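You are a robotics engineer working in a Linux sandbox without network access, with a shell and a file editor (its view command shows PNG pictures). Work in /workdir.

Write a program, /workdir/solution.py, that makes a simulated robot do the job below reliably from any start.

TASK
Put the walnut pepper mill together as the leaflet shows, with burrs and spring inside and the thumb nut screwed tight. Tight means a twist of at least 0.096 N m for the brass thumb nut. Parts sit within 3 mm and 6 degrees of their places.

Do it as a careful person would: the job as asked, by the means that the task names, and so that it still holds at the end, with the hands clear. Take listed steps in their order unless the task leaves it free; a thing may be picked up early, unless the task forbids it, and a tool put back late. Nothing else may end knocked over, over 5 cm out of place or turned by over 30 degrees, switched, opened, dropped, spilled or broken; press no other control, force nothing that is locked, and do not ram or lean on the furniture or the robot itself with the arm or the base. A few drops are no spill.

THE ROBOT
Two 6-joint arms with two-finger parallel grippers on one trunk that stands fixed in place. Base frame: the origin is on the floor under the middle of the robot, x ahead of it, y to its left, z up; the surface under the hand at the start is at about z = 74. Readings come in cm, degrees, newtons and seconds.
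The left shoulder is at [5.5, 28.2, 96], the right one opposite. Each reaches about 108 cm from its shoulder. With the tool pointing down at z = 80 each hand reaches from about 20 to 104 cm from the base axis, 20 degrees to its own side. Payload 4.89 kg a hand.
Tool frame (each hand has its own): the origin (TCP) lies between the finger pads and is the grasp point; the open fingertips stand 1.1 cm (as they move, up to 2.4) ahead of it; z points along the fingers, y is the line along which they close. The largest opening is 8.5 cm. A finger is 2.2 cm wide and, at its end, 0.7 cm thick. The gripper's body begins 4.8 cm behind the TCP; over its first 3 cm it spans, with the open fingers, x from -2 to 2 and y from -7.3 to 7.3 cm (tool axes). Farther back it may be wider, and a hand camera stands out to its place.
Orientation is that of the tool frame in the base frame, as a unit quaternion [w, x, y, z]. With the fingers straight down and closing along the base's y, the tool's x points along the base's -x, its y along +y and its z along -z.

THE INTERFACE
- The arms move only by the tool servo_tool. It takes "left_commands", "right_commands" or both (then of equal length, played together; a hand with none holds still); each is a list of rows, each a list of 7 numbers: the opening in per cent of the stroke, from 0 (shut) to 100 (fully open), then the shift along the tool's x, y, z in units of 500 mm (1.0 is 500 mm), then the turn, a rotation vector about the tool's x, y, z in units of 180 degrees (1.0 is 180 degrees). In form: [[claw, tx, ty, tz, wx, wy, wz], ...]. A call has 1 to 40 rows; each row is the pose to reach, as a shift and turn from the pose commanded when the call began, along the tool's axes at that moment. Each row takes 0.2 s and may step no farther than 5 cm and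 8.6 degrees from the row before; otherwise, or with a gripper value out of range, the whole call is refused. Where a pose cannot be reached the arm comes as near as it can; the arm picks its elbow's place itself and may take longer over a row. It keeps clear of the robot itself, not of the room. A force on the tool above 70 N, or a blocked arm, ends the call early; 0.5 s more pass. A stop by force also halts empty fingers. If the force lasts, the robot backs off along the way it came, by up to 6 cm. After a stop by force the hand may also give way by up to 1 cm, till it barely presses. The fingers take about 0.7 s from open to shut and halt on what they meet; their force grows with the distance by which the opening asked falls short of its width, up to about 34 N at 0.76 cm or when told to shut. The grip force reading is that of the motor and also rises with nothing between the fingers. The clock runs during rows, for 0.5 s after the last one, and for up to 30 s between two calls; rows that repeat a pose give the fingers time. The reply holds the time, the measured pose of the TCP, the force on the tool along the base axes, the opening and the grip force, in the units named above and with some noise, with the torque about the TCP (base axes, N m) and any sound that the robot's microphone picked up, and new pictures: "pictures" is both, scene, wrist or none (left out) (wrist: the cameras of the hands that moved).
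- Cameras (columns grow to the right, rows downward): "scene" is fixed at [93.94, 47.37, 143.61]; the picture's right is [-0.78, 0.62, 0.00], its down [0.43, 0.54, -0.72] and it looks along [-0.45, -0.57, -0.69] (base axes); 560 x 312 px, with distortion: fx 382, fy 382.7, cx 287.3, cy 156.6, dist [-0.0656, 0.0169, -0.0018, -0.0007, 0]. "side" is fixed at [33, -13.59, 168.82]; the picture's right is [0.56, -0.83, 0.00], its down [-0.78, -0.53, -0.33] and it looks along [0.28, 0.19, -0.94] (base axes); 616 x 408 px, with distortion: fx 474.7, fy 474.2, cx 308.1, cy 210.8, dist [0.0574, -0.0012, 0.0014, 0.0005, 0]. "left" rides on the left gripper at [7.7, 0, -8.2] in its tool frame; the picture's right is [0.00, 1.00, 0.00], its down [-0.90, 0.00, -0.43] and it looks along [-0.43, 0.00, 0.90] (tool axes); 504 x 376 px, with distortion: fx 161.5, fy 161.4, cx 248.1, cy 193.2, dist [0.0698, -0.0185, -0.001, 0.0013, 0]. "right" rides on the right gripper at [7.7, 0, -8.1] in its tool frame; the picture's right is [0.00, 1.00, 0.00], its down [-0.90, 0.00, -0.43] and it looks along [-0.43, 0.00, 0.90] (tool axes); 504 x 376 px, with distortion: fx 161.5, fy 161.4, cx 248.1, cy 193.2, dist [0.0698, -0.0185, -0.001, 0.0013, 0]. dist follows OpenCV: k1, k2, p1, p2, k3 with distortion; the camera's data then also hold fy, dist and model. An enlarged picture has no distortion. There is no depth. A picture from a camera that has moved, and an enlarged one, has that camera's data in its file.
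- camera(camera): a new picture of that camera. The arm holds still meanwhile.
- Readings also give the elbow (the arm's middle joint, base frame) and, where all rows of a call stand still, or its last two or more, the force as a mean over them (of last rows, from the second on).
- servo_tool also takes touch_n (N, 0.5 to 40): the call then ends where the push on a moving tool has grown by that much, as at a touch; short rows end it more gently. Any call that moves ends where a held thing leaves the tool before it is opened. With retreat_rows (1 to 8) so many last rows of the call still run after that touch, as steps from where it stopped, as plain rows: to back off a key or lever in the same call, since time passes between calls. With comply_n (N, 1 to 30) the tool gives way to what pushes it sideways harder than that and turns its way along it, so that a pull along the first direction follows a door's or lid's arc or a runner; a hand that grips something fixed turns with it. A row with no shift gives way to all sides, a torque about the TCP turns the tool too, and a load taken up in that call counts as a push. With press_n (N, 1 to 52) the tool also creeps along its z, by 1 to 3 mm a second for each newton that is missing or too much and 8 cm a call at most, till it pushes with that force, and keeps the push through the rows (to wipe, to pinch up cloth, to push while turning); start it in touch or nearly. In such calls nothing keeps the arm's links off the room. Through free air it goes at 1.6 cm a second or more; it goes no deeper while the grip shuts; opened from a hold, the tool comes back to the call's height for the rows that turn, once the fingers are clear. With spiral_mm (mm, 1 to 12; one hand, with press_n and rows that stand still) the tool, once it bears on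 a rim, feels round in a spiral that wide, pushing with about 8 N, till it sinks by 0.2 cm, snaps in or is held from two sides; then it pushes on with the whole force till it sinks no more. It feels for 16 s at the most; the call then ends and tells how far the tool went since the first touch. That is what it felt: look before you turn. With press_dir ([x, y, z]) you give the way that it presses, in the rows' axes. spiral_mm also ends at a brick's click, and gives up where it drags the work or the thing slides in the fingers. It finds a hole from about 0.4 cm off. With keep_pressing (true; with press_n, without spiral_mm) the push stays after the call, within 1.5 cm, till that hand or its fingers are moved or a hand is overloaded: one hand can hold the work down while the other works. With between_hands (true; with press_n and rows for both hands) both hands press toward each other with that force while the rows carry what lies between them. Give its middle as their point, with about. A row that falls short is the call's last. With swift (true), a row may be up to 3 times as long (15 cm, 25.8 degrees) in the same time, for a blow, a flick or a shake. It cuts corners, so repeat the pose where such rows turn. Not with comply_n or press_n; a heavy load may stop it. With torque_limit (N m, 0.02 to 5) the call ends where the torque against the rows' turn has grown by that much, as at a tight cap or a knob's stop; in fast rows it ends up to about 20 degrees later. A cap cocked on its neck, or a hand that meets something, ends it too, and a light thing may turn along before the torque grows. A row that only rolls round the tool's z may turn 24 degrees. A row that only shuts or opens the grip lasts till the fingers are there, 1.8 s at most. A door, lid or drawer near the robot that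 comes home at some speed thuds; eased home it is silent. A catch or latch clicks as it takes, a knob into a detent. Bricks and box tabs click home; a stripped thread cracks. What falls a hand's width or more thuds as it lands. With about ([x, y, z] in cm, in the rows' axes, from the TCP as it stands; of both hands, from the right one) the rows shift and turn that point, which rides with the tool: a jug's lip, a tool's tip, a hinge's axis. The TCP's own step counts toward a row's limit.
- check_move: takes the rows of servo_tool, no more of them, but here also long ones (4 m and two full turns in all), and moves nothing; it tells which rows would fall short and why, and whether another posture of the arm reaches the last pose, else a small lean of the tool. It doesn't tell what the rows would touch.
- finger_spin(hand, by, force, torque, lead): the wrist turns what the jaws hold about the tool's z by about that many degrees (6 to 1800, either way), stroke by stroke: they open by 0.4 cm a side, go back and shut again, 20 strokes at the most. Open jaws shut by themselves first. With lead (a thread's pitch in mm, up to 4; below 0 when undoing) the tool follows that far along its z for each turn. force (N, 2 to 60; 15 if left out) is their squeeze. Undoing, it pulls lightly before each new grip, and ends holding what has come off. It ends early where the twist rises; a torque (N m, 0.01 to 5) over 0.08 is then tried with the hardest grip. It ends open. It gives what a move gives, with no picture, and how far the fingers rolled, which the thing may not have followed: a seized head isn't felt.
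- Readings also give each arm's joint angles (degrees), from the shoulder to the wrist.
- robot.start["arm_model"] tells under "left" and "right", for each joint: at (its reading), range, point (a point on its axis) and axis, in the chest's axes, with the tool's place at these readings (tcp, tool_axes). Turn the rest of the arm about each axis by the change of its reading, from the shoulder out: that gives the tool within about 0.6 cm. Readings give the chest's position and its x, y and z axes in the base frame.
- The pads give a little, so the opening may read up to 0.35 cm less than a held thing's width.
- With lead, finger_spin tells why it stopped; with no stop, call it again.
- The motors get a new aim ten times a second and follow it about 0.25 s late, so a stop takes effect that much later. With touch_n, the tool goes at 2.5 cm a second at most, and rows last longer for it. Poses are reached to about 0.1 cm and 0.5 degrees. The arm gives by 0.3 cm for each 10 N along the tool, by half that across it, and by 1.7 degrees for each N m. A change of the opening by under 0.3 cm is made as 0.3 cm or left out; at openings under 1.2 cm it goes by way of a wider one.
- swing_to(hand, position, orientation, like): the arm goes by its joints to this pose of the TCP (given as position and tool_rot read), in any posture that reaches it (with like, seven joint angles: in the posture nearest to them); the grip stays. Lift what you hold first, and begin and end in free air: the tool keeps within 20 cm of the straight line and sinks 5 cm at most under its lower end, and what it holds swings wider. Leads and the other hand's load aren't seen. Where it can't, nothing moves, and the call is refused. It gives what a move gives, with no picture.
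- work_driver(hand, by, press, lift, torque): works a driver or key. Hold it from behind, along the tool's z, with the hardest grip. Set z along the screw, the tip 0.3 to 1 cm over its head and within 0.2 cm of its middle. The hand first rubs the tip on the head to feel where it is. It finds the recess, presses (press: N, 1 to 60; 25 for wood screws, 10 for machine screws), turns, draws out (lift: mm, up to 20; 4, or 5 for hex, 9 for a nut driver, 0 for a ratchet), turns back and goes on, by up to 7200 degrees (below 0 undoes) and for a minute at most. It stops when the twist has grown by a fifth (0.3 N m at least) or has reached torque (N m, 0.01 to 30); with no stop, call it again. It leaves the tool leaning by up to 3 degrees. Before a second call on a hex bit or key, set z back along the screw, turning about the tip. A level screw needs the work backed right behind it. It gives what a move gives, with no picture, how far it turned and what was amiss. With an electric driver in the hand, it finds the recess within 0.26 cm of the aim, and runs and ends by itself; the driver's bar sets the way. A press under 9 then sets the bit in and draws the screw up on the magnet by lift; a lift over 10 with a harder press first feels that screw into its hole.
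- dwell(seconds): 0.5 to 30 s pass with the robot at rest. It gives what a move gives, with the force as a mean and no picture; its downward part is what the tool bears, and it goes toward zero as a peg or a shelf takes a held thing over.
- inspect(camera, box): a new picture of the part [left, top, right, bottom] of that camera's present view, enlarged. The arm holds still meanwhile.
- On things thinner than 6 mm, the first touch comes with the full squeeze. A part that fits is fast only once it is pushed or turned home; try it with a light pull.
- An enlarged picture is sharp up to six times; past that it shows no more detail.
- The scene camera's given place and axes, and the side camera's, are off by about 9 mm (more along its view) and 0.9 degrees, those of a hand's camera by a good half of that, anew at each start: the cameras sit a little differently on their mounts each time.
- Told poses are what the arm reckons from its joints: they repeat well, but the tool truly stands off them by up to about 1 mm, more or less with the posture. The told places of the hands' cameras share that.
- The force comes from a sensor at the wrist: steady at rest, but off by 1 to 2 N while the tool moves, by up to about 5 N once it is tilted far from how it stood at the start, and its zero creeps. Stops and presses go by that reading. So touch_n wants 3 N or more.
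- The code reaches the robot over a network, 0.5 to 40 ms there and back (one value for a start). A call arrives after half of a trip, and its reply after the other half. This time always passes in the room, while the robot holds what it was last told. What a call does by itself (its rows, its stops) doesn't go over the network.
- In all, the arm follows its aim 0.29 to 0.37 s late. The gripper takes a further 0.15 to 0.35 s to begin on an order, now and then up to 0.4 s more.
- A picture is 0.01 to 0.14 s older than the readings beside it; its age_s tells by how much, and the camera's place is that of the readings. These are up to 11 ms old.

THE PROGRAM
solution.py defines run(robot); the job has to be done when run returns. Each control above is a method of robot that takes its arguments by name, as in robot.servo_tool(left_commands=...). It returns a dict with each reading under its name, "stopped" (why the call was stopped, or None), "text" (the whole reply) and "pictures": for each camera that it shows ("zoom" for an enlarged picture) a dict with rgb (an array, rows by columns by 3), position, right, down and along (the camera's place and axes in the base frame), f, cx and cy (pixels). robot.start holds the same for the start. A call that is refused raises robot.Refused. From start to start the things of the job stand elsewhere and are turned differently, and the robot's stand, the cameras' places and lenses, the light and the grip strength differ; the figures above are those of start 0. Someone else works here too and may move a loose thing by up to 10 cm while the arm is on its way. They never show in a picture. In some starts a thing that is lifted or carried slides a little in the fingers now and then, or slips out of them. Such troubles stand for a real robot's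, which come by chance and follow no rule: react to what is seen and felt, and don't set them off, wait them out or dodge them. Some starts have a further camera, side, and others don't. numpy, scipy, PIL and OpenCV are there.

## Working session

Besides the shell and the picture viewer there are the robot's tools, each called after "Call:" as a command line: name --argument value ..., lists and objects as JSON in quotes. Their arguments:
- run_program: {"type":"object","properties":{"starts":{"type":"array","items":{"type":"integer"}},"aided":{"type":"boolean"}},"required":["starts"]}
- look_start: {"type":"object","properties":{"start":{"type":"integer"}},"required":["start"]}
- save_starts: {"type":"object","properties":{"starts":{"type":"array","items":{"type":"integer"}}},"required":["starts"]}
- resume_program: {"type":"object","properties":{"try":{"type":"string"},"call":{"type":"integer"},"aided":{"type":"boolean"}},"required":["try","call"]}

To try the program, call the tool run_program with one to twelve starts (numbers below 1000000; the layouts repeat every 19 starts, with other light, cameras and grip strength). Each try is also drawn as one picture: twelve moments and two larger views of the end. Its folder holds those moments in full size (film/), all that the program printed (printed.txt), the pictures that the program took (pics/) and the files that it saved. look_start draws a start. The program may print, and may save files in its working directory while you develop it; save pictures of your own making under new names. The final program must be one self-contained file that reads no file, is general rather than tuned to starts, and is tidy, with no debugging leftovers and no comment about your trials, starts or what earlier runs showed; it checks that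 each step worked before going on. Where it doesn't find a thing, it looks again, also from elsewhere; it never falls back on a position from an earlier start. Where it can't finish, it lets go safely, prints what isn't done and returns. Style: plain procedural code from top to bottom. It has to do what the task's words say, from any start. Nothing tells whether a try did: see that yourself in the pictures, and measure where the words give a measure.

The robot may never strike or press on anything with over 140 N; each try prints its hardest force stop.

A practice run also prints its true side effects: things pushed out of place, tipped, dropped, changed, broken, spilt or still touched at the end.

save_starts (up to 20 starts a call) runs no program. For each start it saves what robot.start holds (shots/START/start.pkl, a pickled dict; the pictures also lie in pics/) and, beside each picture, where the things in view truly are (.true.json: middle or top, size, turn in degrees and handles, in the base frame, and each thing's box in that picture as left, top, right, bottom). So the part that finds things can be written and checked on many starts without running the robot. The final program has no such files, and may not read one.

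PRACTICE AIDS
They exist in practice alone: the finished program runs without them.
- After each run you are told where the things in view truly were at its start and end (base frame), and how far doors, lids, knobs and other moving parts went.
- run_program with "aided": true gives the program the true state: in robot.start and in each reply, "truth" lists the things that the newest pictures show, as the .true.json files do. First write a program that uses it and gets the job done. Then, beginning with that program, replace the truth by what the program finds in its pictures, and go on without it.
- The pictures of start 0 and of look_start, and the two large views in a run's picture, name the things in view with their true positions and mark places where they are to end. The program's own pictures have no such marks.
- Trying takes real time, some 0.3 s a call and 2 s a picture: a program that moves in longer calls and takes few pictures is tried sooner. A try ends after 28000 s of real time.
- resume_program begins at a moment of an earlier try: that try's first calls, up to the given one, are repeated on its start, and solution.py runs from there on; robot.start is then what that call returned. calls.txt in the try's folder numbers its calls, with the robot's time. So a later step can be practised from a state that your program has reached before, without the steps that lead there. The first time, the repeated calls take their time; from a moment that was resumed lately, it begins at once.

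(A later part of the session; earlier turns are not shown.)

Call:
run_program --starts '[62,67,68,69,70,71,72,73,74,75,76,100]' --aided true

```text
start 62: the program ran to its end; ended at 1483 s after 597 calls; force stops 0; side effects: none; picture: runs/028_start62/film.png
truly, at the start (base frame, cm): mill foot middle [73.9, 13.2, 82.6], turned 138.0 degrees; white cone burr middle [59.0, -7.0, 76.0], turned -144.0 degrees; grey ring burr middle [50.1, -11.1, 74.9], turned -14.0 degrees; steel spring middle [73.3, -4.9, 76.4], turned 161.0 degrees; walnut barrel middle [65.8, 22.8, 79.6], turned 13.0 degrees; brass bearing disc middle [72.9, -28.0, 75.7], turned 5.0 degrees; walnut mill head middle [64.9, -21.7, 76.4], turned -101.0 degrees; brass crank middle [50.1, 7.5, 75.9], turned -163.0 degrees; brass thumb nut middle [48.2, -16.2, 74.9], turned -82.0 degrees; grey plastic board middle [65.8, -3.8, 74.6], turned -90.0 degrees
truly, at the end (base frame, cm): mill foot middle [62.4, 0.4, 82.6], turned -18.0 degrees; white cone burr middle [62.3, 0.4, 77.4], turned -108.0 degrees; grey ring burr middle [62.4, 0.4, 77.5], turned 83.0 degrees; steel spring middle [62.4, 0.4, 79.4], turned -172.0 degrees; walnut barrel middle [62.4, 0.4, 81.0], turned -2.0 degrees; brass bearing disc middle [62.3, 0.3, 85.3], turned 51.0 degrees; walnut mill head middle [62.3, 0.3, 87.0], turned -57.0 degrees; brass crank middle [64.7, -0.3, 89.3], turned -18.0 degrees; brass thumb nut middle [62.4, 0.4, 90.1], turned 74.0 degrees; herb rub tin middle [38.8, 61.5, 75.2], turned -79.0 degrees; brown gift box right inner wall middle [39.5, 70.8, 74.1], turned to -0.0 degrees (shut 90.0, open 0.0); brown gift box right wall top middle [39.5, 73.8, 74.1], turned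 to -0.0 degrees (shut 90.0, open 0.0); brown gift box right outer wall middle [39.5, 76.9, 74.1], turned to -0.0 degrees (shut 90.0, open 0.0); brown gift box right back ear middle [47.3, 77.8, 74.1], turned to 0.0 degrees (shut 90.0, open 0.0)
truly, parts that move: brown gift box right inner wall turns from 90 (shut) to 0 (open) degrees: -0 at the start, -0 to -0 on the way, -0 at the end; brown gift box right wall top turns from 90 (shut) to 0 (open) degrees: -0 at the start, -0 to -0 on the way, -0 at the end; brown gift box right outer wall turns from 90 (shut) to 0 (open) degrees: -0 at the start, -0 to -0 on the way, -0 at the end; brown gift box right back ear turns from 90 (shut) to 0 (open) degrees: 0 at the start, 0 to 0 on the way, 0 at the end
261 #109 the spring is not where it was seen
414 #170 the barrel has slipped out of the fingers
696 #290 the crank is not where it should be
904 #361 the nut has slipped out of the fingers
1452 #584 the nut stands a twist of 0.18 N m
1483 #597 the mill is put together

start 67: the program ran to its end; ended at 823 s after 333 calls; force stops 0; side effects: none; picture: runs/028_start67/film.png
truly, at the start (base frame, cm): mill foot middle [56.8, -29.7, 82.6], turned -94.0 degrees; white cone burr middle [53.0, -4.8, 76.0], turned 108.0 degrees; grey ring burr middle [44.4, 5.3, 74.9], turned 30.0 degrees; steel spring middle [65.6, -2.1, 76.4], turned -2.0 degrees; walnut barrel middle [59.1, 25.8, 79.6], turned 130.0 degrees; brass bearing disc middle [70.6, -29.2, 75.7], turned -90.0 degrees; walnut mill head middle [64.6, -9.6, 76.4], turned -38.0 degrees; brass crank middle [46.6, -26.1, 76.3], turned -177.0 degrees; brass thumb nut middle [55.2, -20.8, 76.1], turned 119.0 degrees; grey plastic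 board middle [60.8, -2.0, 74.6], turned -90.0 degrees; pepper mill leaflet middle [87.4, 1.7, 87.3], turned -90.0 degrees
truly, at the end (base frame, cm): mill foot middle [57.7, 4.1, 82.6], turned -81.0 degrees; white cone burr middle [57.7, 4.0, 77.4], turned 99.0 degrees; grey ring burr middle [57.8, 4.0, 77.5], turned -171.0 degrees; steel spring middle [57.7, 4.1, 79.4], turned -52.0 degrees; walnut barrel middle [57.7, 4.1, 81.0], turned 109.0 degrees; brass bearing disc middle [57.7, 4.0, 85.3], turned -37.0 degrees; walnut mill head middle [57.7, 4.1, 87.0], turned -42.0 degrees; brass crank middle [55.4, 3.8, 89.3], turned -174.0 degrees; brass thumb nut middle [57.7, 4.1, 90.1], turned 157.0 degrees; herb rub tin middle [33.8, 61.5, 75.2], turned -79.0 degrees
792 #320 the nut stands a twist of 0.23 N m
823 #333 the mill is put together

start 68: the program ran to its end; ended at 1898 s after 703 calls; force stops 0; side effects: none; picture: runs/028_start68/film.png
truly, at the start (base frame, cm): mill foot middle [84.1, 18.8, 82.6], turned -72.0 degrees; white cone burr middle [60.3, -6.9, 74.9], turned -79.0 degrees; grey ring burr middle [60.2, 7.1, 75.5], turned -56.0 degrees; steel spring middle [89.6, -10.2, 76.4], turned 11.0 degrees; walnut barrel middle [73.5, 27.5, 79.6], turned 123.0 degrees; brass bearing disc middle [78.4, 3.7, 75.7], turned 24.0 degrees; walnut mill head middle [81.5, -17.9, 76.4], turned -56.0 degrees; brass crank middle [65.1, -21.2, 76.3], turned -175.0 degrees; brass thumb nut middle [66.6, 0.7, 76.1], turned 119.0 degrees; grey plastic board middle [75.8, 3.0, 74.6], turned -90.0 degrees
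truly, at the end (base frame, cm): mill foot middle [84.0, 18.4, 82.6], turned -78.0 degrees; white cone burr middle [84.0, 18.4, 77.4], turned 12.0 degrees; grey ring burr middle [84.0, 18.4, 77.5], turned 40.0 degrees; steel spring middle [84.0, 18.3, 79.4], turned 62.0 degrees; walnut barrel middle [84.0, 18.4, 81.0], turned -108.0 degrees; brass bearing disc middle [84.0, 18.4, 85.3], turned 31.0 degrees; walnut mill head middle [84.0, 18.4, 87.0], turned -63.0 degrees; brass crank middle [83.2, 20.7, 89.3], turned 110.0 degrees; brass thumb nut middle [84.0, 18.4, 90.1], turned 6.0 degrees; herb rub tin middle [48.8, 66.5, 75.2], turned -79.0 degrees; brown gift box right inner wall middle [49.5, 75.8, 74.1], turned to -0.0 degrees (shut 90.0, open 0.0)
truly, parts that move: brown gift box right inner wall turns from 90 (shut) to 0 (open) degrees: -0 at the start, -0 to -0 on the way, -0 at the end
108 #42 the cone has slipped out of the fingers
233 #79 the cone has slipped out of the fingers
238 #81 there is no room to look at the mill
905 #405 the nut has slipped out of the fingers
1030 #444 the nut has slipped out of the fingers
1032 #445 there is no room to look at the mill
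1140 #479 the nut has slipped out of the fingers
1141 #480 there is no room to look at the mill
1614 #578 the nut has slipped out of the fingers
1656 #595 the fingers met something on their way to the nut
1694 #609 the fingers met something on their way to the nut
1732 #623 the fingers met something on their way to the nut
1868 #690 the nut stands a twist of 0.21 N m
1898 #703 the mill is put together

start 69: the program ran to its end; ended at 958 s after 395 calls; force stops 0; side effects: none; picture: runs/028_start69/film.png
truly, at the start (base frame, cm): mill foot middle [57.5, -8.6, 82.6], turned -90.0 degrees; white cone burr middle [47.4, -28.9, 76.0], turned 136.0 degrees; grey ring burr middle [44.7, -3.3, 75.5], turned 88.0 degrees; steel spring middle [71.2, -3.7, 76.4], turned 162.0 degrees; walnut barrel middle [58.7, 14.3, 79.6], turned 51.0 degrees; brass bearing disc middle [66.1, -11.5, 75.7], turned 61.0 degrees; walnut mill head middle [66.7, -36.2, 76.4], turned -144.0 degrees; brass crank middle [50.3, -11.4, 76.3], turned -57.0 degrees; brass thumb nut middle [47.2, 1.4, 76.1], turned -165.0 degrees; grey plastic board middle [61.0, -8.6, 74.6], turned -90.0 degrees; pepper mill leaflet middle [87.5, -5.2, 87.3], turned -91.0 degrees
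truly, at the end (base frame, cm): mill foot middle [57.4, -8.4, 82.6], turned -89.0 degrees; white cone burr middle [57.3, -8.4, 77.4], turned -180.0 degrees; grey ring burr middle [57.4, -8.4, 77.5], turned 15.0 degrees; steel spring middle [57.4, -8.4, 79.4], turned 72.0 degrees; walnut barrel middle [57.4, -8.5, 81.0], turned 36.0 degrees; brass bearing disc middle [57.4, -8.5, 85.3], turned 44.0 degrees; walnut mill head middle [57.4, -8.4, 87.0], turned -116.0 degrees; brass crank middle [57.3, -10.8, 89.3], turned -92.0 degrees; brass thumb nut middle [57.4, -8.4, 90.1], turned 167.0 degrees; herb rub tin middle [33.8, 56.5, 75.2], turned -79.0 degrees; brown gift box right inner wall middle [34.5, 65.8, 74.1], turned to -0.0 degrees (shut 90.0, open 0.0); brown gift box right wall top middle [34.5, 68.8, 74.1], turned to -0.0 degrees (shut 90.0, open 0.0); brown gift box right back ear middle [42.2, 72.8, 74.1], turned to 0.0 degrees (shut 90.0, open 0.0); brown gift box right lid wing middle [50.2, 73.8, 74.1], turned to 0.0 degrees (shut 90.0, open 0.0); brown gift box right outer wall middle [34.5, 71.9, 74.1], turned to -0.0 degrees (shut 90.0, open 0.0)
truly, parts that move: brown gift box right inner wall turns from 90 (shut) to 0 (open) degrees: -0 at the start, -0 to -0 on the way, -0 at the end; brown gift box right wall top turns from 90 (shut) to 0 (open) degrees: -0 at the start, -0 to -0 on the way, -0 at the end; brown gift box right back ear turns from 90 (shut) to 0 (open) degrees: 0 at the start, 0 to 0 on the way, 0 at the end; brown gift box right lid wing turns from 90 (shut) to 0 (open) degrees: 0 at the start, 0 to 0 on the way, 0 at the end; brown gift box right outer wall turns from 90 (shut) to 0 (open) degrees: -0 at the start, -0 to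 -0 on the way, -0 at the end
929 #382 the nut stands a twist of 0.22 N m
958 #395 the mill is put together

start 70: the program ran to its end; ended at 1410 s after 488 calls; force stops 0; side effects: none; picture: runs/028_start70/film.png
truly, at the start (base frame, cm): mill foot middle [83.2, 11.7, 82.6], turned 102.0 degrees; white cone burr middle [65.8, 12.4, 76.0], turned 35.0 degrees; grey ring burr middle [59.6, 10.3, 74.9], turned -33.0 degrees; steel spring middle [74.3, 6.3, 76.4], turned -49.0 degrees; walnut barrel middle [66.9, 20.8, 79.6], turned -176.0 degrees; brass bearing disc middle [85.5, -7.2, 75.7], turned 108.0 degrees; walnut mill head middle [75.1, -10.6, 76.4], turned 174.0 degrees; brass crank middle [63.9, 1.0, 76.3], turned -153.0 degrees; brass thumb nut middle [59.2, -8.4, 74.9], turned 23.0 degrees; grey plastic board middle [75.8, -2.0, 74.6], turned -90.0 degrees; pepper mill leaflet middle [101.5, -5.4, 87.3], turned -89.0 degrees
truly, at the end (base frame, cm): mill foot middle [83.3, 12.2, 82.6], turned 101.0 degrees; white cone burr middle [83.3, 12.2, 77.4], turned -173.0 degrees; grey ring burr middle [83.3, 12.2, 77.5], turned -135.0 degrees; steel spring middle [83.4, 12.3, 79.4], turned -28.0 degrees; walnut barrel middle [83.4, 12.2, 81.0], turned -48.0 degrees; brass bearing disc middle [83.4, 12.2, 85.3], turned 114.0 degrees; walnut mill head middle [83.4, 12.2, 87.0], turned 177.0 degrees; brass crank middle [83.9, 9.8, 89.3], turned -79.0 degrees; brass thumb nut middle [83.3, 12.2, 90.2], turned 44.0 degrees; herb rub tin middle [48.8, 61.5, 75.2], turned -79.0 degrees; brown gift box right inner wall middle [49.5, 70.8, 74.1], turned to -0.0 degrees (shut 90.0, open 0.0); brown gift box right wall top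 middle [49.5, 73.8, 74.1], turned to -0.0 degrees (shut 90.0, open 0.0); brown gift box right outer wall middle [49.5, 76.9, 74.1], turned to -0.0 degrees (shut 90.0, open 0.0); brown gift box right front ear middle [41.7, 77.8, 74.1], turned to -0.0 degrees (shut 90.0, open 0.0)
truly, parts that move: brown gift box right inner wall turns from 90 (shut) to 0 (open) degrees: -0 at the start, -0 to -0 on the way, -0 at the end; brown gift box right wall top turns from 90 (shut) to 0 (open) degrees: -0 at the start, -0 to -0 on the way, -0 at the end; brown gift box right outer wall turns from 90 (shut) to 0 (open) degrees: -0 at the start, -0 to -0 on the way, -0 at the end; brown gift box right front ear turns from 90 (shut) to 0 (open) degrees: -0 at the start, -0 to -0 on the way, -0 at the end
291 #117 the spring is not where it was seen
452 #180 the barrel has slipped out of the fingers
1020 #357 the nut has slipped out of the fingers
1076 #378 no hand can get at the nut
1100 #386 no hand can get at the nut
1125 #394 no hand can get at the nut
1149 #402 no hand can get at the nut
1174 #410 no hand can get at the nut
1198 #418 no hand can get at the nut
1223 #426 no hand can get at the nut
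1248 #434 no hand can get at the nut
1272 #442 no hand can get at the nut
1296 #450 no hand can get at the nut
1320 #458 no hand can get at the nut
1345 #466 no hand can get at the nut
1370 #474 no hand can get at the nut
1394 #482 no hand can get at the nut
1402 #485 the nut could not be put on
1410 #488 not done: nut

start 71: the program ran to its end; ended at 992 s after 375 calls; force stops 0; side effects: none; picture: runs/028_start71/film.png
truly, at the start (base frame, cm): mill foot middle [67.3, 3.0, 82.6], turned -90.0 degrees; white cone burr middle [53.6, 4.7, 74.8], turned -14.0 degrees; grey ring burr middle [58.4, 15.0, 76.1], turned -164.0 degrees; steel spring middle [79.4, 6.9, 76.4], turned 69.0 degrees; walnut barrel middle [79.1, 28.9, 79.6], turned 49.0 degrees; brass bearing disc middle [82.1, -1.4, 75.7], turned -158.0 degrees; walnut mill head middle [79.1, -16.6, 76.4], turned 56.0 degrees; brass crank middle [56.7, -10.5, 76.3], turned 27.0 degrees; brass thumb nut middle [65.7, -12.4, 76.1], turned -113.0 degrees; grey plastic board middle [70.8, 3.0, 74.6], turned -90.0 degrees
truly, at the end (base frame, cm): mill foot middle [67.4, 3.0, 82.6], turned -88.0 degrees; white cone burr middle [67.4, 3.0, 77.4], turned 2.0 degrees; grey ring burr middle [67.3, 3.1, 77.5], turned -103.0 degrees; steel spring middle [67.4, 2.9, 79.4], turned 40.0 degrees; walnut barrel middle [67.3, 3.0, 81.0], turned 21.0 degrees; brass bearing disc middle [67.4, 2.9, 85.3], turned -141.0 degrees; walnut mill head middle [67.4, 2.9, 87.0], turned 73.0 degrees; brass crank middle [64.9, 2.9, 89.3], turned -179.0 degrees; brass thumb nut middle [67.4, 3.0, 90.1], turned -79.0 degrees; herb rub tin middle [43.8, 66.5, 75.2], turned -79.0 degrees; brown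 gift box right inner wall middle [44.5, 75.8, 74.1], turned to -0.0 degrees (shut 90.0, open 0.0)
truly, parts that move: brown gift box right inner wall turns from 90 (shut) to 0 (open) degrees: -0 at the start, -0 to -0 on the way, -0 at the end; brown gift box right wall top turns from 90 (shut) to 0 (open) degrees: -0 at the start, -0 to -0 on the way, -0 at the end
446 #216 the crank is not where it was seen
626 #281 the nut has slipped out of the fingers
960 #362 the nut stands a twist of 0.21 N m
992 #375 the mill is put together

start 72: the program ran to its end; ended at 887 s after 411 calls; force stops 0; side effects: none; picture: runs/028_start72/film.png
truly, at the start (base frame, cm): mill foot middle [63.1, -13.1, 82.6], turned -54.0 degrees; white cone burr middle [52.9, -2.8, 76.0], turned -55.0 degrees; grey ring burr middle [54.6, -11.7, 76.1], turned -68.0 degrees; steel spring middle [76.3, -3.2, 76.4], turned 97.0 degrees; walnut barrel middle [64.6, 6.7, 79.6], turned -132.0 degrees; brass bearing disc middle [71.1, -18.1, 75.7], turned -91.0 degrees; walnut mill head middle [70.6, -39.9, 76.4], turned -58.0 degrees; brass crank middle [52.6, -17.4, 76.3], turned 30.0 degrees; brass thumb nut middle [57.6, -25.5, 76.1], turned -30.0 degrees; grey plastic board middle [65.8, -12.0, 74.6], turned -90.0 degrees; pepper mill leaflet middle [92.4, -14.0, 87.3], turned -87.0 degrees
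truly, at the end (base frame, cm): mill foot middle [63.0, -13.0, 82.6], turned -51.0 degrees; white cone burr middle [63.0, -13.0, 77.4], turned -52.0 degrees; grey ring burr middle [63.0, -13.0, 77.5], turned 178.0 degrees; steel spring middle [63.1, -12.9, 79.4], turned -12.0 degrees; walnut barrel middle [63.0, -13.0, 81.0], turned -151.0 degrees; brass bearing disc middle [63.0, -12.9, 85.3], turned -95.0 degrees; walnut mill head middle [63.0, -13.0, 87.0], turned -30.0 degrees; brass crank middle [64.9, -11.4, 89.3], turned 38.0 degrees; brass thumb nut middle [63.0, -13.0, 90.1], turned -22.0 degrees; herb rub tin middle [38.8, 51.5, 75.2], turned -79.0 degrees
855 #398 the nut stands a twist of 0.17 N m
886 #411 the mill is put together

start 73: the program ran to its end; ended at 996 s after 403 calls; force stops 0; side effects: none; picture: runs/028_start73/film.png
truly, at the start (base frame, cm): mill foot middle [67.3, -2.0, 82.6], turned -90.0 degrees; white cone burr middle [55.8, 8.1, 75.0], turned 83.0 degrees; grey ring burr middle [65.5, 6.8, 76.1], turned 31.0 degrees; steel spring middle [76.9, -9.4, 76.4], turned 105.0 degrees; walnut barrel middle [71.8, 23.6, 79.6], turned 117.0 degrees; brass bearing disc middle [76.6, -1.6, 75.7], turned -30.0 degrees; walnut mill head middle [74.7, -27.4, 76.4], turned 28.0 degrees; brass crank middle [59.3, -22.9, 76.3], turned -27.0 degrees; brass thumb nut middle [59.2, -11.6, 76.1], turned 28.0 degrees; grey plastic board middle [70.8, -2.0, 74.6], turned -90.0 degrees
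truly, at the end (base frame, cm): mill foot middle [67.1, -2.0, 82.6], turned -89.0 degrees; white cone burr middle [67.0, -2.0, 77.4], turned 89.0 degrees; grey ring burr middle [67.0, -1.9, 77.5], turned 63.0 degrees; steel spring middle [67.1, -1.9, 79.4], turned -165.0 degrees; walnut barrel middle [67.1, -2.0, 81.0], turned 100.0 degrees; brass bearing disc middle [67.1, -2.0, 85.3], turned 30.0 degrees; walnut mill head middle [67.1, -2.0, 87.0], turned 42.0 degrees; brass crank middle [69.5, -2.0, 89.3], turned -1.0 degrees; brass thumb nut middle [67.1, -2.0, 90.1], turned 31.0 degrees; herb rub tin middle [43.8, 61.5, 75.2], turned -79.0 degrees; brown gift box right inner wall middle [44.5, 70.8, 74.1], turned to -0.0 degrees (shut 90.0, open 0.0); brown gift box right wall top middle [44.5, 73.8, 74.1], turned to -0.0 degrees (shut 90.0, open 0.0); brown gift box right outer wall middle [44.5, 76.9, 74.1], turned to -0.0 degrees (shut 90.0, open 0.0); brown gift box right back ear middle [52.3, 77.8, 74.1], turned to 0.0 degrees (shut 90.0, open 0.0)
truly, parts that move: brown gift box right inner wall turns from 90 (shut) to 0 (open) degrees: -0 at the start, -0 to -0 on the way, -0 at the end; brown gift box right wall top turns from 90 (shut) to 0 (open) degrees: -0 at the start, -0 to -0 on the way, -0 at the end; brown gift box right outer wall turns from 90 (shut) to 0 (open) degrees: -0 at the start, -0 to -0 on the way, -0 at the end; brown gift box right back ear turns from 90 (shut) to 0 (open) degrees: 0 at the start, 0 to 0 on the way, 0 at the end
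279 #115 the spring is not where it was seen
965 #390 the nut stands a twist of 0.23 N m
996 #403 the mill is put together

start 74: the program ran to its end; ended at 861 s after 369 calls; force stops 0; side effects: none; picture: runs/028_start74/film.png
truly, at the start (base frame, cm): mill foot middle [61.7, -4.2, 82.6], turned -69.0 degrees; white cone burr middle [58.4, -15.9, 76.0], turned 2.0 degrees; grey ring burr middle [52.6, -6.6, 76.1], turned -118.0 degrees; steel spring middle [66.5, -14.7, 76.4], turned 73.0 degrees; walnut barrel middle [56.8, 23.4, 79.6], turned 77.0 degrees; brass bearing disc middle [72.8, 1.1, 75.7], turned -23.0 degrees; walnut mill head middle [72.9, -22.0, 76.4], turned -54.0 degrees; brass crank middle [54.9, -18.2, 76.3], turned 95.0 degrees; brass thumb nut middle [55.0, 14.0, 76.1], turned -123.0 degrees; grey plastic board middle [65.8, -2.0, 74.6], turned -90.0 degrees; pepper mill leaflet middle [91.7, -5.6, 87.3], turned -91.0 degrees
truly, at the end (base frame, cm): mill foot middle [61.6, -4.2, 82.6], turned -67.0 degrees; white cone burr middle [61.6, -4.2, 77.4], turned 111.0 degrees; grey ring burr middle [61.6, -4.2, 77.5], turned 147.0 degrees; steel spring middle [61.7, -4.1, 79.4], turned 47.0 degrees; walnut barrel middle [61.6, -4.2, 81.0], turned 69.0 degrees; brass bearing disc middle [61.6, -4.2, 85.3], turned 3.0 degrees; walnut mill head middle [61.6, -4.2, 87.0], turned -30.0 degrees; brass crank middle [63.9, -3.4, 89.3], turned 19.0 degrees; brass thumb nut middle [61.6, -4.2, 90.1], turned -116.0 degrees; herb rub tin middle [38.8, 61.5, 75.2], turned -79.0 degrees; brown gift box right inner wall middle [39.5, 70.8, 74.1], turned to -0.0 degrees (shut 90.0, open 0.0); brown gift box right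 outer wall middle [39.5, 76.9, 74.1], turned to -0.0 degrees (shut 90.0, open 0.0); brown gift box right back ear middle [47.2, 77.8, 74.1], turned to 0.0 degrees (shut 90.0, open 0.0)
truly, parts that move: brown gift box right inner wall turns from 90 (shut) to 0 (open) degrees: -0 at the start, -0 to -0 on the way, -0 at the end; brown gift box right outer wall turns from 90 (shut) to 0 (open) degrees: -0 at the start, -0 to -0 on the way, -0 at the end; brown gift box right back ear turns from 90 (shut) to 0 (open) degrees: 0 at the start, 0 to 0 on the way, 0 at the end
829 #356 the nut stands a twist of 0.20 N m
861 #369 the mill is put together

start 75: the program ran to its end; ended at 1235 s after 477 calls; force stops 0; side effects: none; picture: runs/028_start75/film.png
truly, at the start (base frame, cm): mill foot middle [69.2, 7.9, 82.6], turned -57.0 degrees; white cone burr middle [43.7, 0.1, 74.8], turned -139.0 degrees; grey ring burr middle [55.6, 2.6, 76.1], turned 93.0 degrees; steel spring middle [73.6, -16.1, 76.4], turned -178.0 degrees; walnut barrel middle [40.5, 5.9, 76.7], turned -90.0 degrees; brass bearing disc middle [71.0, -2.3, 75.7], turned 113.0 degrees; walnut mill head middle [65.3, -13.6, 76.4], turned -73.0 degrees; brass crank middle [52.5, -36.6, 75.1], turned 159.0 degrees; brass thumb nut middle [51.9, -11.1, 76.1], turned -32.0 degrees; grey plastic board middle [60.8, -7.0, 74.6], turned -90.0 degrees; pepper mill leaflet middle [87.6, -2.9, 87.3], turned -88.0 degrees
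truly, at the end (base frame, cm): mill foot middle [69.2, 8.0, 82.6], turned -54.0 degrees; white cone burr middle [69.2, 8.0, 77.4], turned -144.0 degrees; grey ring burr middle [69.2, 8.1, 77.5], turned 38.0 degrees; steel spring middle [69.3, 8.1, 79.4], turned -38.0 degrees; walnut barrel middle [69.2, 8.0, 81.0], turned 52.0 degrees; brass bearing disc middle [69.2, 8.1, 85.3], turned 135.0 degrees; walnut mill head middle [69.1, 8.1, 87.0], turned -21.0 degrees; brass crank middle [70.5, 6.0, 89.3], turned -58.0 degrees; brass thumb nut middle [69.2, 8.0, 90.1], turned 5.0 degrees; brown gift box right back ear middle [42.3, 72.8, 74.1], turned to 0.0 degrees (shut 90.0, open 0.0); brown gift box right lid wing middle [50.2, 73.8, 74.1], turned to 0.0 degrees (shut 90.0, open 0.0)
truly, parts that move: brown gift box right back ear turns from 90 (shut) to 0 (open) degrees: 0 at the start, 0 to 0 on the way, 0 at the end; brown gift box right lid wing turns from 90 (shut) to 0 (open) degrees: 0 at the start, 0 to 0 on the way, 0 at the end
1148 #443 the nut stands a twist of 0.08 N m
1202 #463 the nut stands a twist of 0.20 N m
1235 #477 the mill is put together

start 76: the program ran to its end; ended at 910 s after 325 calls; force stops 0; side effects: none; picture: runs/028_start76/film.png
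truly, at the start (base frame, cm): mill foot middle [61.8, -2.1, 82.6], turned 85.0 degrees; white cone burr middle [59.4, -17.4, 76.0], turned -50.0 degrees; grey ring burr middle [53.1, 5.6, 76.1], turned 170.0 degrees; steel spring middle [64.0, -17.7, 76.4], turned -45.0 degrees; walnut barrel middle [57.3, 18.5, 79.6], turned 161.0 degrees; brass bearing disc middle [75.5, -15.3, 75.7], turned -63.0 degrees; walnut mill head middle [66.0, -25.6, 76.4], turned -66.0 degrees; brass crank middle [49.6, -15.1, 75.1], turned 100.0 degrees; brass thumb nut middle [56.1, -5.4, 76.1], turned -23.0 degrees; grey plastic board middle [65.8, -7.0, 74.6], turned -90.0 degrees
truly, at the end (base frame, cm): mill foot middle [61.8, -2.1, 82.6], turned 89.0 degrees; white cone burr middle [61.9, -2.1, 77.4], turned -5.0 degrees; grey ring burr middle [61.8, -2.1, 77.5], turned -164.0 degrees; steel spring middle [61.9, -2.1, 79.4], turned -82.0 degrees; walnut barrel middle [61.8, -2.1, 81.0], turned 125.0 degrees; brass bearing disc middle [61.8, -2.1, 85.3], turned -50.0 degrees; walnut mill head middle [61.8, -2.1, 87.0], turned -45.0 degrees; brass crank middle [62.0, 0.3, 89.3], turned 85.0 degrees; brass thumb nut middle [61.8, -2.1, 90.1], turned 4.0 degrees; herb rub tin middle [38.8, 56.5, 75.2], turned -79.0 degrees; brown gift box right inner wall middle [39.5, 65.8, 74.1], turned to -0.0 degrees (shut 90.0, open 0.0); brown gift box right wall top middle [39.5, 68.8, 74.1], turned to -0.0 degrees (shut 90.0, open 0.0); brown gift box right outer wall middle [39.5, 71.9, 74.1], turned to -0.0 degrees (shut 90.0, open 0.0); brown gift box right back ear middle [47.3, 72.8, 74.1], turned to 0.0 degrees (shut 90.0, open 0.0); brown gift box right lid wing middle [55.2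, 73.8, 74.1], turned to 0.0 degrees (shut 90.0, open 0.0); brown gift box right front ear middle [31.7, 72.8, 74.1], turned to -0.0 degrees (shut 90.0, open 0.0)
truly, parts that move: brown gift box right inner wall turns from 90 (shut) to 0 (open) degrees: -0 at the start, -0 to -0 on the way, -0 at the end; brown gift box right wall top turns from 90 (shut) to 0 (open) degrees: -0 at the start, -0 to -0 on the way, -0 at the end; brown gift box right outer wall turns from 90 (shut) to 0 (open) degrees: -0 at the start, -0 to -0 on the way, -0 at the end; brown gift box right back ear turns from 90 (shut) to 0 (open) degrees: 0 at the start, 0 to 0 on the way, 0 at the end; brown gift box right lid wing turns from 90 (shut) to 0 (open) degrees: 0 at the start, 0 to 0 on the way, 0 at the end; brown gift box right front ear turns from 90 (shut) to 0 (open) degrees: -0 at the start, -0 to -0 on the way, -0 at the end
876 #311 the nut stands a twist of 0.25 N m
910 #325 the mill is put together

start 100: the program ran to its end; ended at 1245 s after 535 calls; force stops 0; side effects: none; picture: runs/028_start100/film.png
truly, at the start (base frame, cm): mill foot middle [73.9, 13.2, 82.6], turned 138.0 degrees; white cone burr middle [59.0, -7.0, 76.0], turned -144.0 degrees; grey ring burr middle [50.1, -11.1, 74.9], turned -14.0 degrees; steel spring middle [73.3, -4.9, 76.4], turned 161.0 degrees; walnut barrel middle [65.8, 22.8, 79.6], turned 13.0 degrees; brass bearing disc middle [72.9, -28.0, 75.7], turned 5.0 degrees; walnut mill head middle [64.9, -21.7, 76.4], turned -101.0 degrees; brass crank middle [50.1, 7.5, 75.9], turned -163.0 degrees; brass thumb nut middle [48.2, -16.2, 74.9], turned -82.0 degrees; grey plastic board middle [65.8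, -3.8, 74.6], turned -90.0 degrees
truly, at the end (base frame, cm): mill foot middle [74.0, 13.2, 82.6], turned 139.0 degrees; white cone burr middle [74.0, 13.2, 77.4], turned 47.0 degrees; grey ring burr middle [74.1, 13.1, 77.5], turned -118.0 degrees; steel spring middle [74.0, 13.2, 79.4], turned -19.0 degrees; walnut barrel middle [74.0, 13.1, 81.0], turned 0.0 degrees; brass bearing disc middle [74.0, 13.1, 85.3], turned -56.0 degrees; walnut mill head middle [74.1, 13.1, 87.0], turned 154.0 degrees; brass crank middle [75.7, 14.9, 89.3], turned 45.0 degrees; brass thumb nut middle [74.0, 13.2, 90.1], turned 98.0 degrees; herb rub tin middle [38.8, 61.5, 75.2], turned -79.0 degrees; brown gift box right inner wall middle [39.5, 70.8, 74.1], turned to -0.0 degrees (shut 90.0, open 0.0); brown gift box right wall top middle [39.5, 73.8, 74.1], turned to -0.0 degrees (shut 90.0, open 0.0); brown gift box right outer wall middle [39.5, 76.9, 74.1], turned to -0.0 degrees (shut 90.0, open 0.0); brown gift box right back ear middle [47.3, 77.8, 74.1], turned to 0.0 degrees (shut 90.0, open 0.0)
truly, parts that move: brown gift box right inner wall turns from 90 (shut) to 0 (open) degrees: -0 at the start, -0 to -0 on the way, -0 at the end; brown gift box right wall top turns from 90 (shut) to 0 (open) degrees: -0 at the start, -0 to -0 on the way, -0 at the end; brown gift box right outer wall turns from 90 (shut) to 0 (open) degrees: -0 at the start, -0 to -0 on the way, -0 at the end; brown gift box right back ear turns from 90 (shut) to 0 (open) degrees: 0 at the start, 0 to 0 on the way, 0 at the end
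176 #73 the ring has slipped out of the fingers
447 #189 the disc is not where it was seen
1215 #522 the nut stands a twist of 0.17 N m
1245 #535 the mill is put together
```

```bash
cd /workdir/dev; cat lg.sh; ./lg.sh 028_start70 860 1100 230
```

```text
#!/bin/bash
# lg.sh RUN T0 T1 : compact log between robot times
awk -v a=$2 -v b=$3 '$1>=a && $1<=b' /workdir/runs/$1*/log.txt | grep -v " view \|dwell" | sed "s/servo_tool/st/; s/; the command.*//; s/ {}//; s/{'touch_n': \([0-9.]*\)}/t\1/; s/ T \[[^]]*\]//; s/(.* hand): the force on the tool changed by as much as was asked/TOUCH/" | cut -c1-${4:-150}
887.0 #348 finger_spin left 0 {'hand': 'left', 'by': 600, 'force': 20, 'torque': 0.1824, 'lead': np.float64(0.8)} [83.71 12.34 92.41] F [-0.2, -1.3, -0.1] w 2.01 j7 -156.0 the arm has no room for the strokes fingers rolled: 326.0 
888.7 #349 st left 3 [83.7  12.33 92.42] F [-1.0, -0.2, -0.3] w 3.0 j7 -156.0  
892.9 #350 st left 18 [83.67 12.34 92.61] F [-0.7, -0.2, -0.5] w 3.0 j7 -23.2  
894.1 #351 st left 3 [83.68 12.36 92.62] F [-0.6, -0.3, -0.3] w 3.0 j7 0.1  
895.2 #352 st left 2 [83.29 12.13 91.81] F [-0.3, -0.4, -0.3] w 3.0 j7 0.4  
895.2 == spin_nut ['left'] -> False
946.5 #353 finger_spin left 0 {'hand': 'left', 'by': 600, 'force': 20, 'torque': 0.1824, 'lead': np.float64(0.8)} [83.26 12.03 92.47] F [1.1, -1.6, -0.4] w 2.88 j7 -123.5  fingers rolled: 600.0 | strokes: 6
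947.8 #354 st left 3 [83.26 12.03 92.47] F [1.1, -1.5, -0.2] w 2.88 j7 -123.5  
951.8 #355 st left 17 [83.24 12.08 92.66] F [-0.4, -0.3, -0.2] w 2.88 j7 -0.2  
952.9 #356 st left 2 [83.32 12.15 91.82] F [-1.4, -0.8, 0.2] w 2.88 j7 -0.2  
952.9 == spin_nut ['left'] -> False
1020.1 #357 finger_spin left 0 {'hand': 'left', 'by': 600, 'force': 20, 'torque': 0.1824, 'lead': np.float64(0.8)} [81.71 12.49 93.77] F [-0.1, -0.3, -0.1] w 0.0 j7 85.5 the grip shut on nothing fingers rolled: 451.0 | strokes: 5 
1020.1 PRINT the nut has slipped out of the fingers
1021.2 #358 st left 2 [81.71 12.46 94.45] F [-0.5, -0.6, -0.2] w 3.0 j7 85.5  
1022.9 #359 st left 5 [ 81.72  12.43 101.46] F [-0.8, 0.1, 0.0] w 3.0 j7 85.6  
1026.5 #360 st left 15 [ 46.    45.92 105.28] F [-0.5, -1.0, -0.1] w 3.0 j7 -25.1  
1028.3 #361 st right 3 [82.51 12.39 77.29] F [-0.6, -0.1, 0.1] w 8.52 j7 -129.4  
1031.0 #362 st right 10 [75.23 15.75 78.05] F [-0.5, -0.2, 0.7] w 8.52 j7 -123.3  
1034.0 #363 st right 12 [75.25 15.77 94.1 ] F [-0.7, -0.3, -0.4] w 8.52 j7 -123.3  
1034.8 #364 st right 1 [75.26 15.79 94.3 ] F [-0.9, -0.8, -0.3] w 8.52 j7 -123.3  
1039.9 #365 st right 22 [ 50.53 -36.51 103.5 ] F [0.0, 0.5, 0.5] w 8.52 j7 -31.7  
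1041.3 #366 st right 4 [ 46.08 -45.95 105.21] F [-0.2, 0.6, 0.7] w 8.52 j7 -25.1  
1043.1 #367 st left 3 [ 46.06  46.01 105.29] F [-0.8, -0.4, -0.3] w 1.47 j7 -24.9  
1046.7 #368 st left 13 [77.64 18.44 95.99] F [-0.5, -0.3, -0.4] w 1.47 j7 78.1  
1047.9 #370 st left 3 [87.43 17.84 96.02] F [0.0, -0.4, -0.3] w 1.47 j7 77.5  
1047.9    fit [] [116, 117] 0.53 [83.43 12.02 75.29] z [-0.01  0.    1.  ] yaw -75.1
1047.9    fit [] [116, 117] 0.53 [83.44 12.01 75.29] z [-0.01  0.    1.  ] yaw -75.1
1047.9    fit ['mill'] [116, 117] 0.39 [83.28 12.08 75.22] z [-0.  0.  1.] yaw -79.1
1047.9 == find_on_shaft ['left', 'nut'] -> 0.08432424418132634
1047.9 checkpoint nut 371
1047.9 == stands_well [] -> True
1053.9 #372 st left 15 [ 45.99  46.04 105.3 ] F [-0.4, -0.1, -0.1] w 1.47 j7 -25.4  
1059.2 #373 st right 23 [70.74  6.18 95.97] F [-0.7, -0.1, 0.1] w 8.52 j7 -100.2  
1060.6 #374 st right 4 [74.99 15.2  94.37] F [-0.9, -0.6, 0.1] w 8.52 j7 -130.1  
1067.9 #375 st right 18 t10 [75.03 15.15 78.24] F [0.1, -0.6, 0.5] w 8.52 j7 -130.2  
1072.2 #376 st right 18 t6 [82.55 12.45 77.35] F [-0.5, 0.1, 0.5] w 8.52 j7 -135.6  
1074.0 #377 st right 3 [82.55 12.45 77.35] F [-0.7, 0.1, 0.5] w 6.24 j7 -135.6  
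1075.6 #378 st right 3 [82.55 12.43 77.38] F [-0.8, 0.8, 0.3] w 5.55 j7 -135.6  
1075.6 PRINT no hand can get at the nut
1077.5 #379 st right 3 [82.55 12.43 77.37] F [-0.7, 0.5, 0.4] w 8.52 j7 -135.6  
1080.2 #380 st right 10 [75.04 15.2  78.19] F [0.1, -0.6, 0.1] w 8.52 j7 -130.4  
1083.2 #381 st right 12 [75.01 15.2  94.11] F [-0.7, -1.2, 0.2] w 8.52 j7 -130.4  
1083.2 checkpoint nut 381
1083.2 == stands_well [] -> True
1085.0 #382 st right 1 [75.   15.2  94.09] F [-0.8, -1.1, 0.0] w 8.52 j7 -130.4  
1092.2 #383 st right 17 t10 [75.   15.19 78.22] F [-0.5, -0.2, 0.6] w 8.52 j7 -130.4  
1096.5 #384 st right 18 t6 [82.54 12.46 77.43] F [-1.0, 0.0, 0.2] w 8.52 j7 -135.8  
1098.3 #385 st right 3 [82.54 12.46 77.43] F [-1.2, 0.0, -0.1] w 6.21 j7 -135.8  
```

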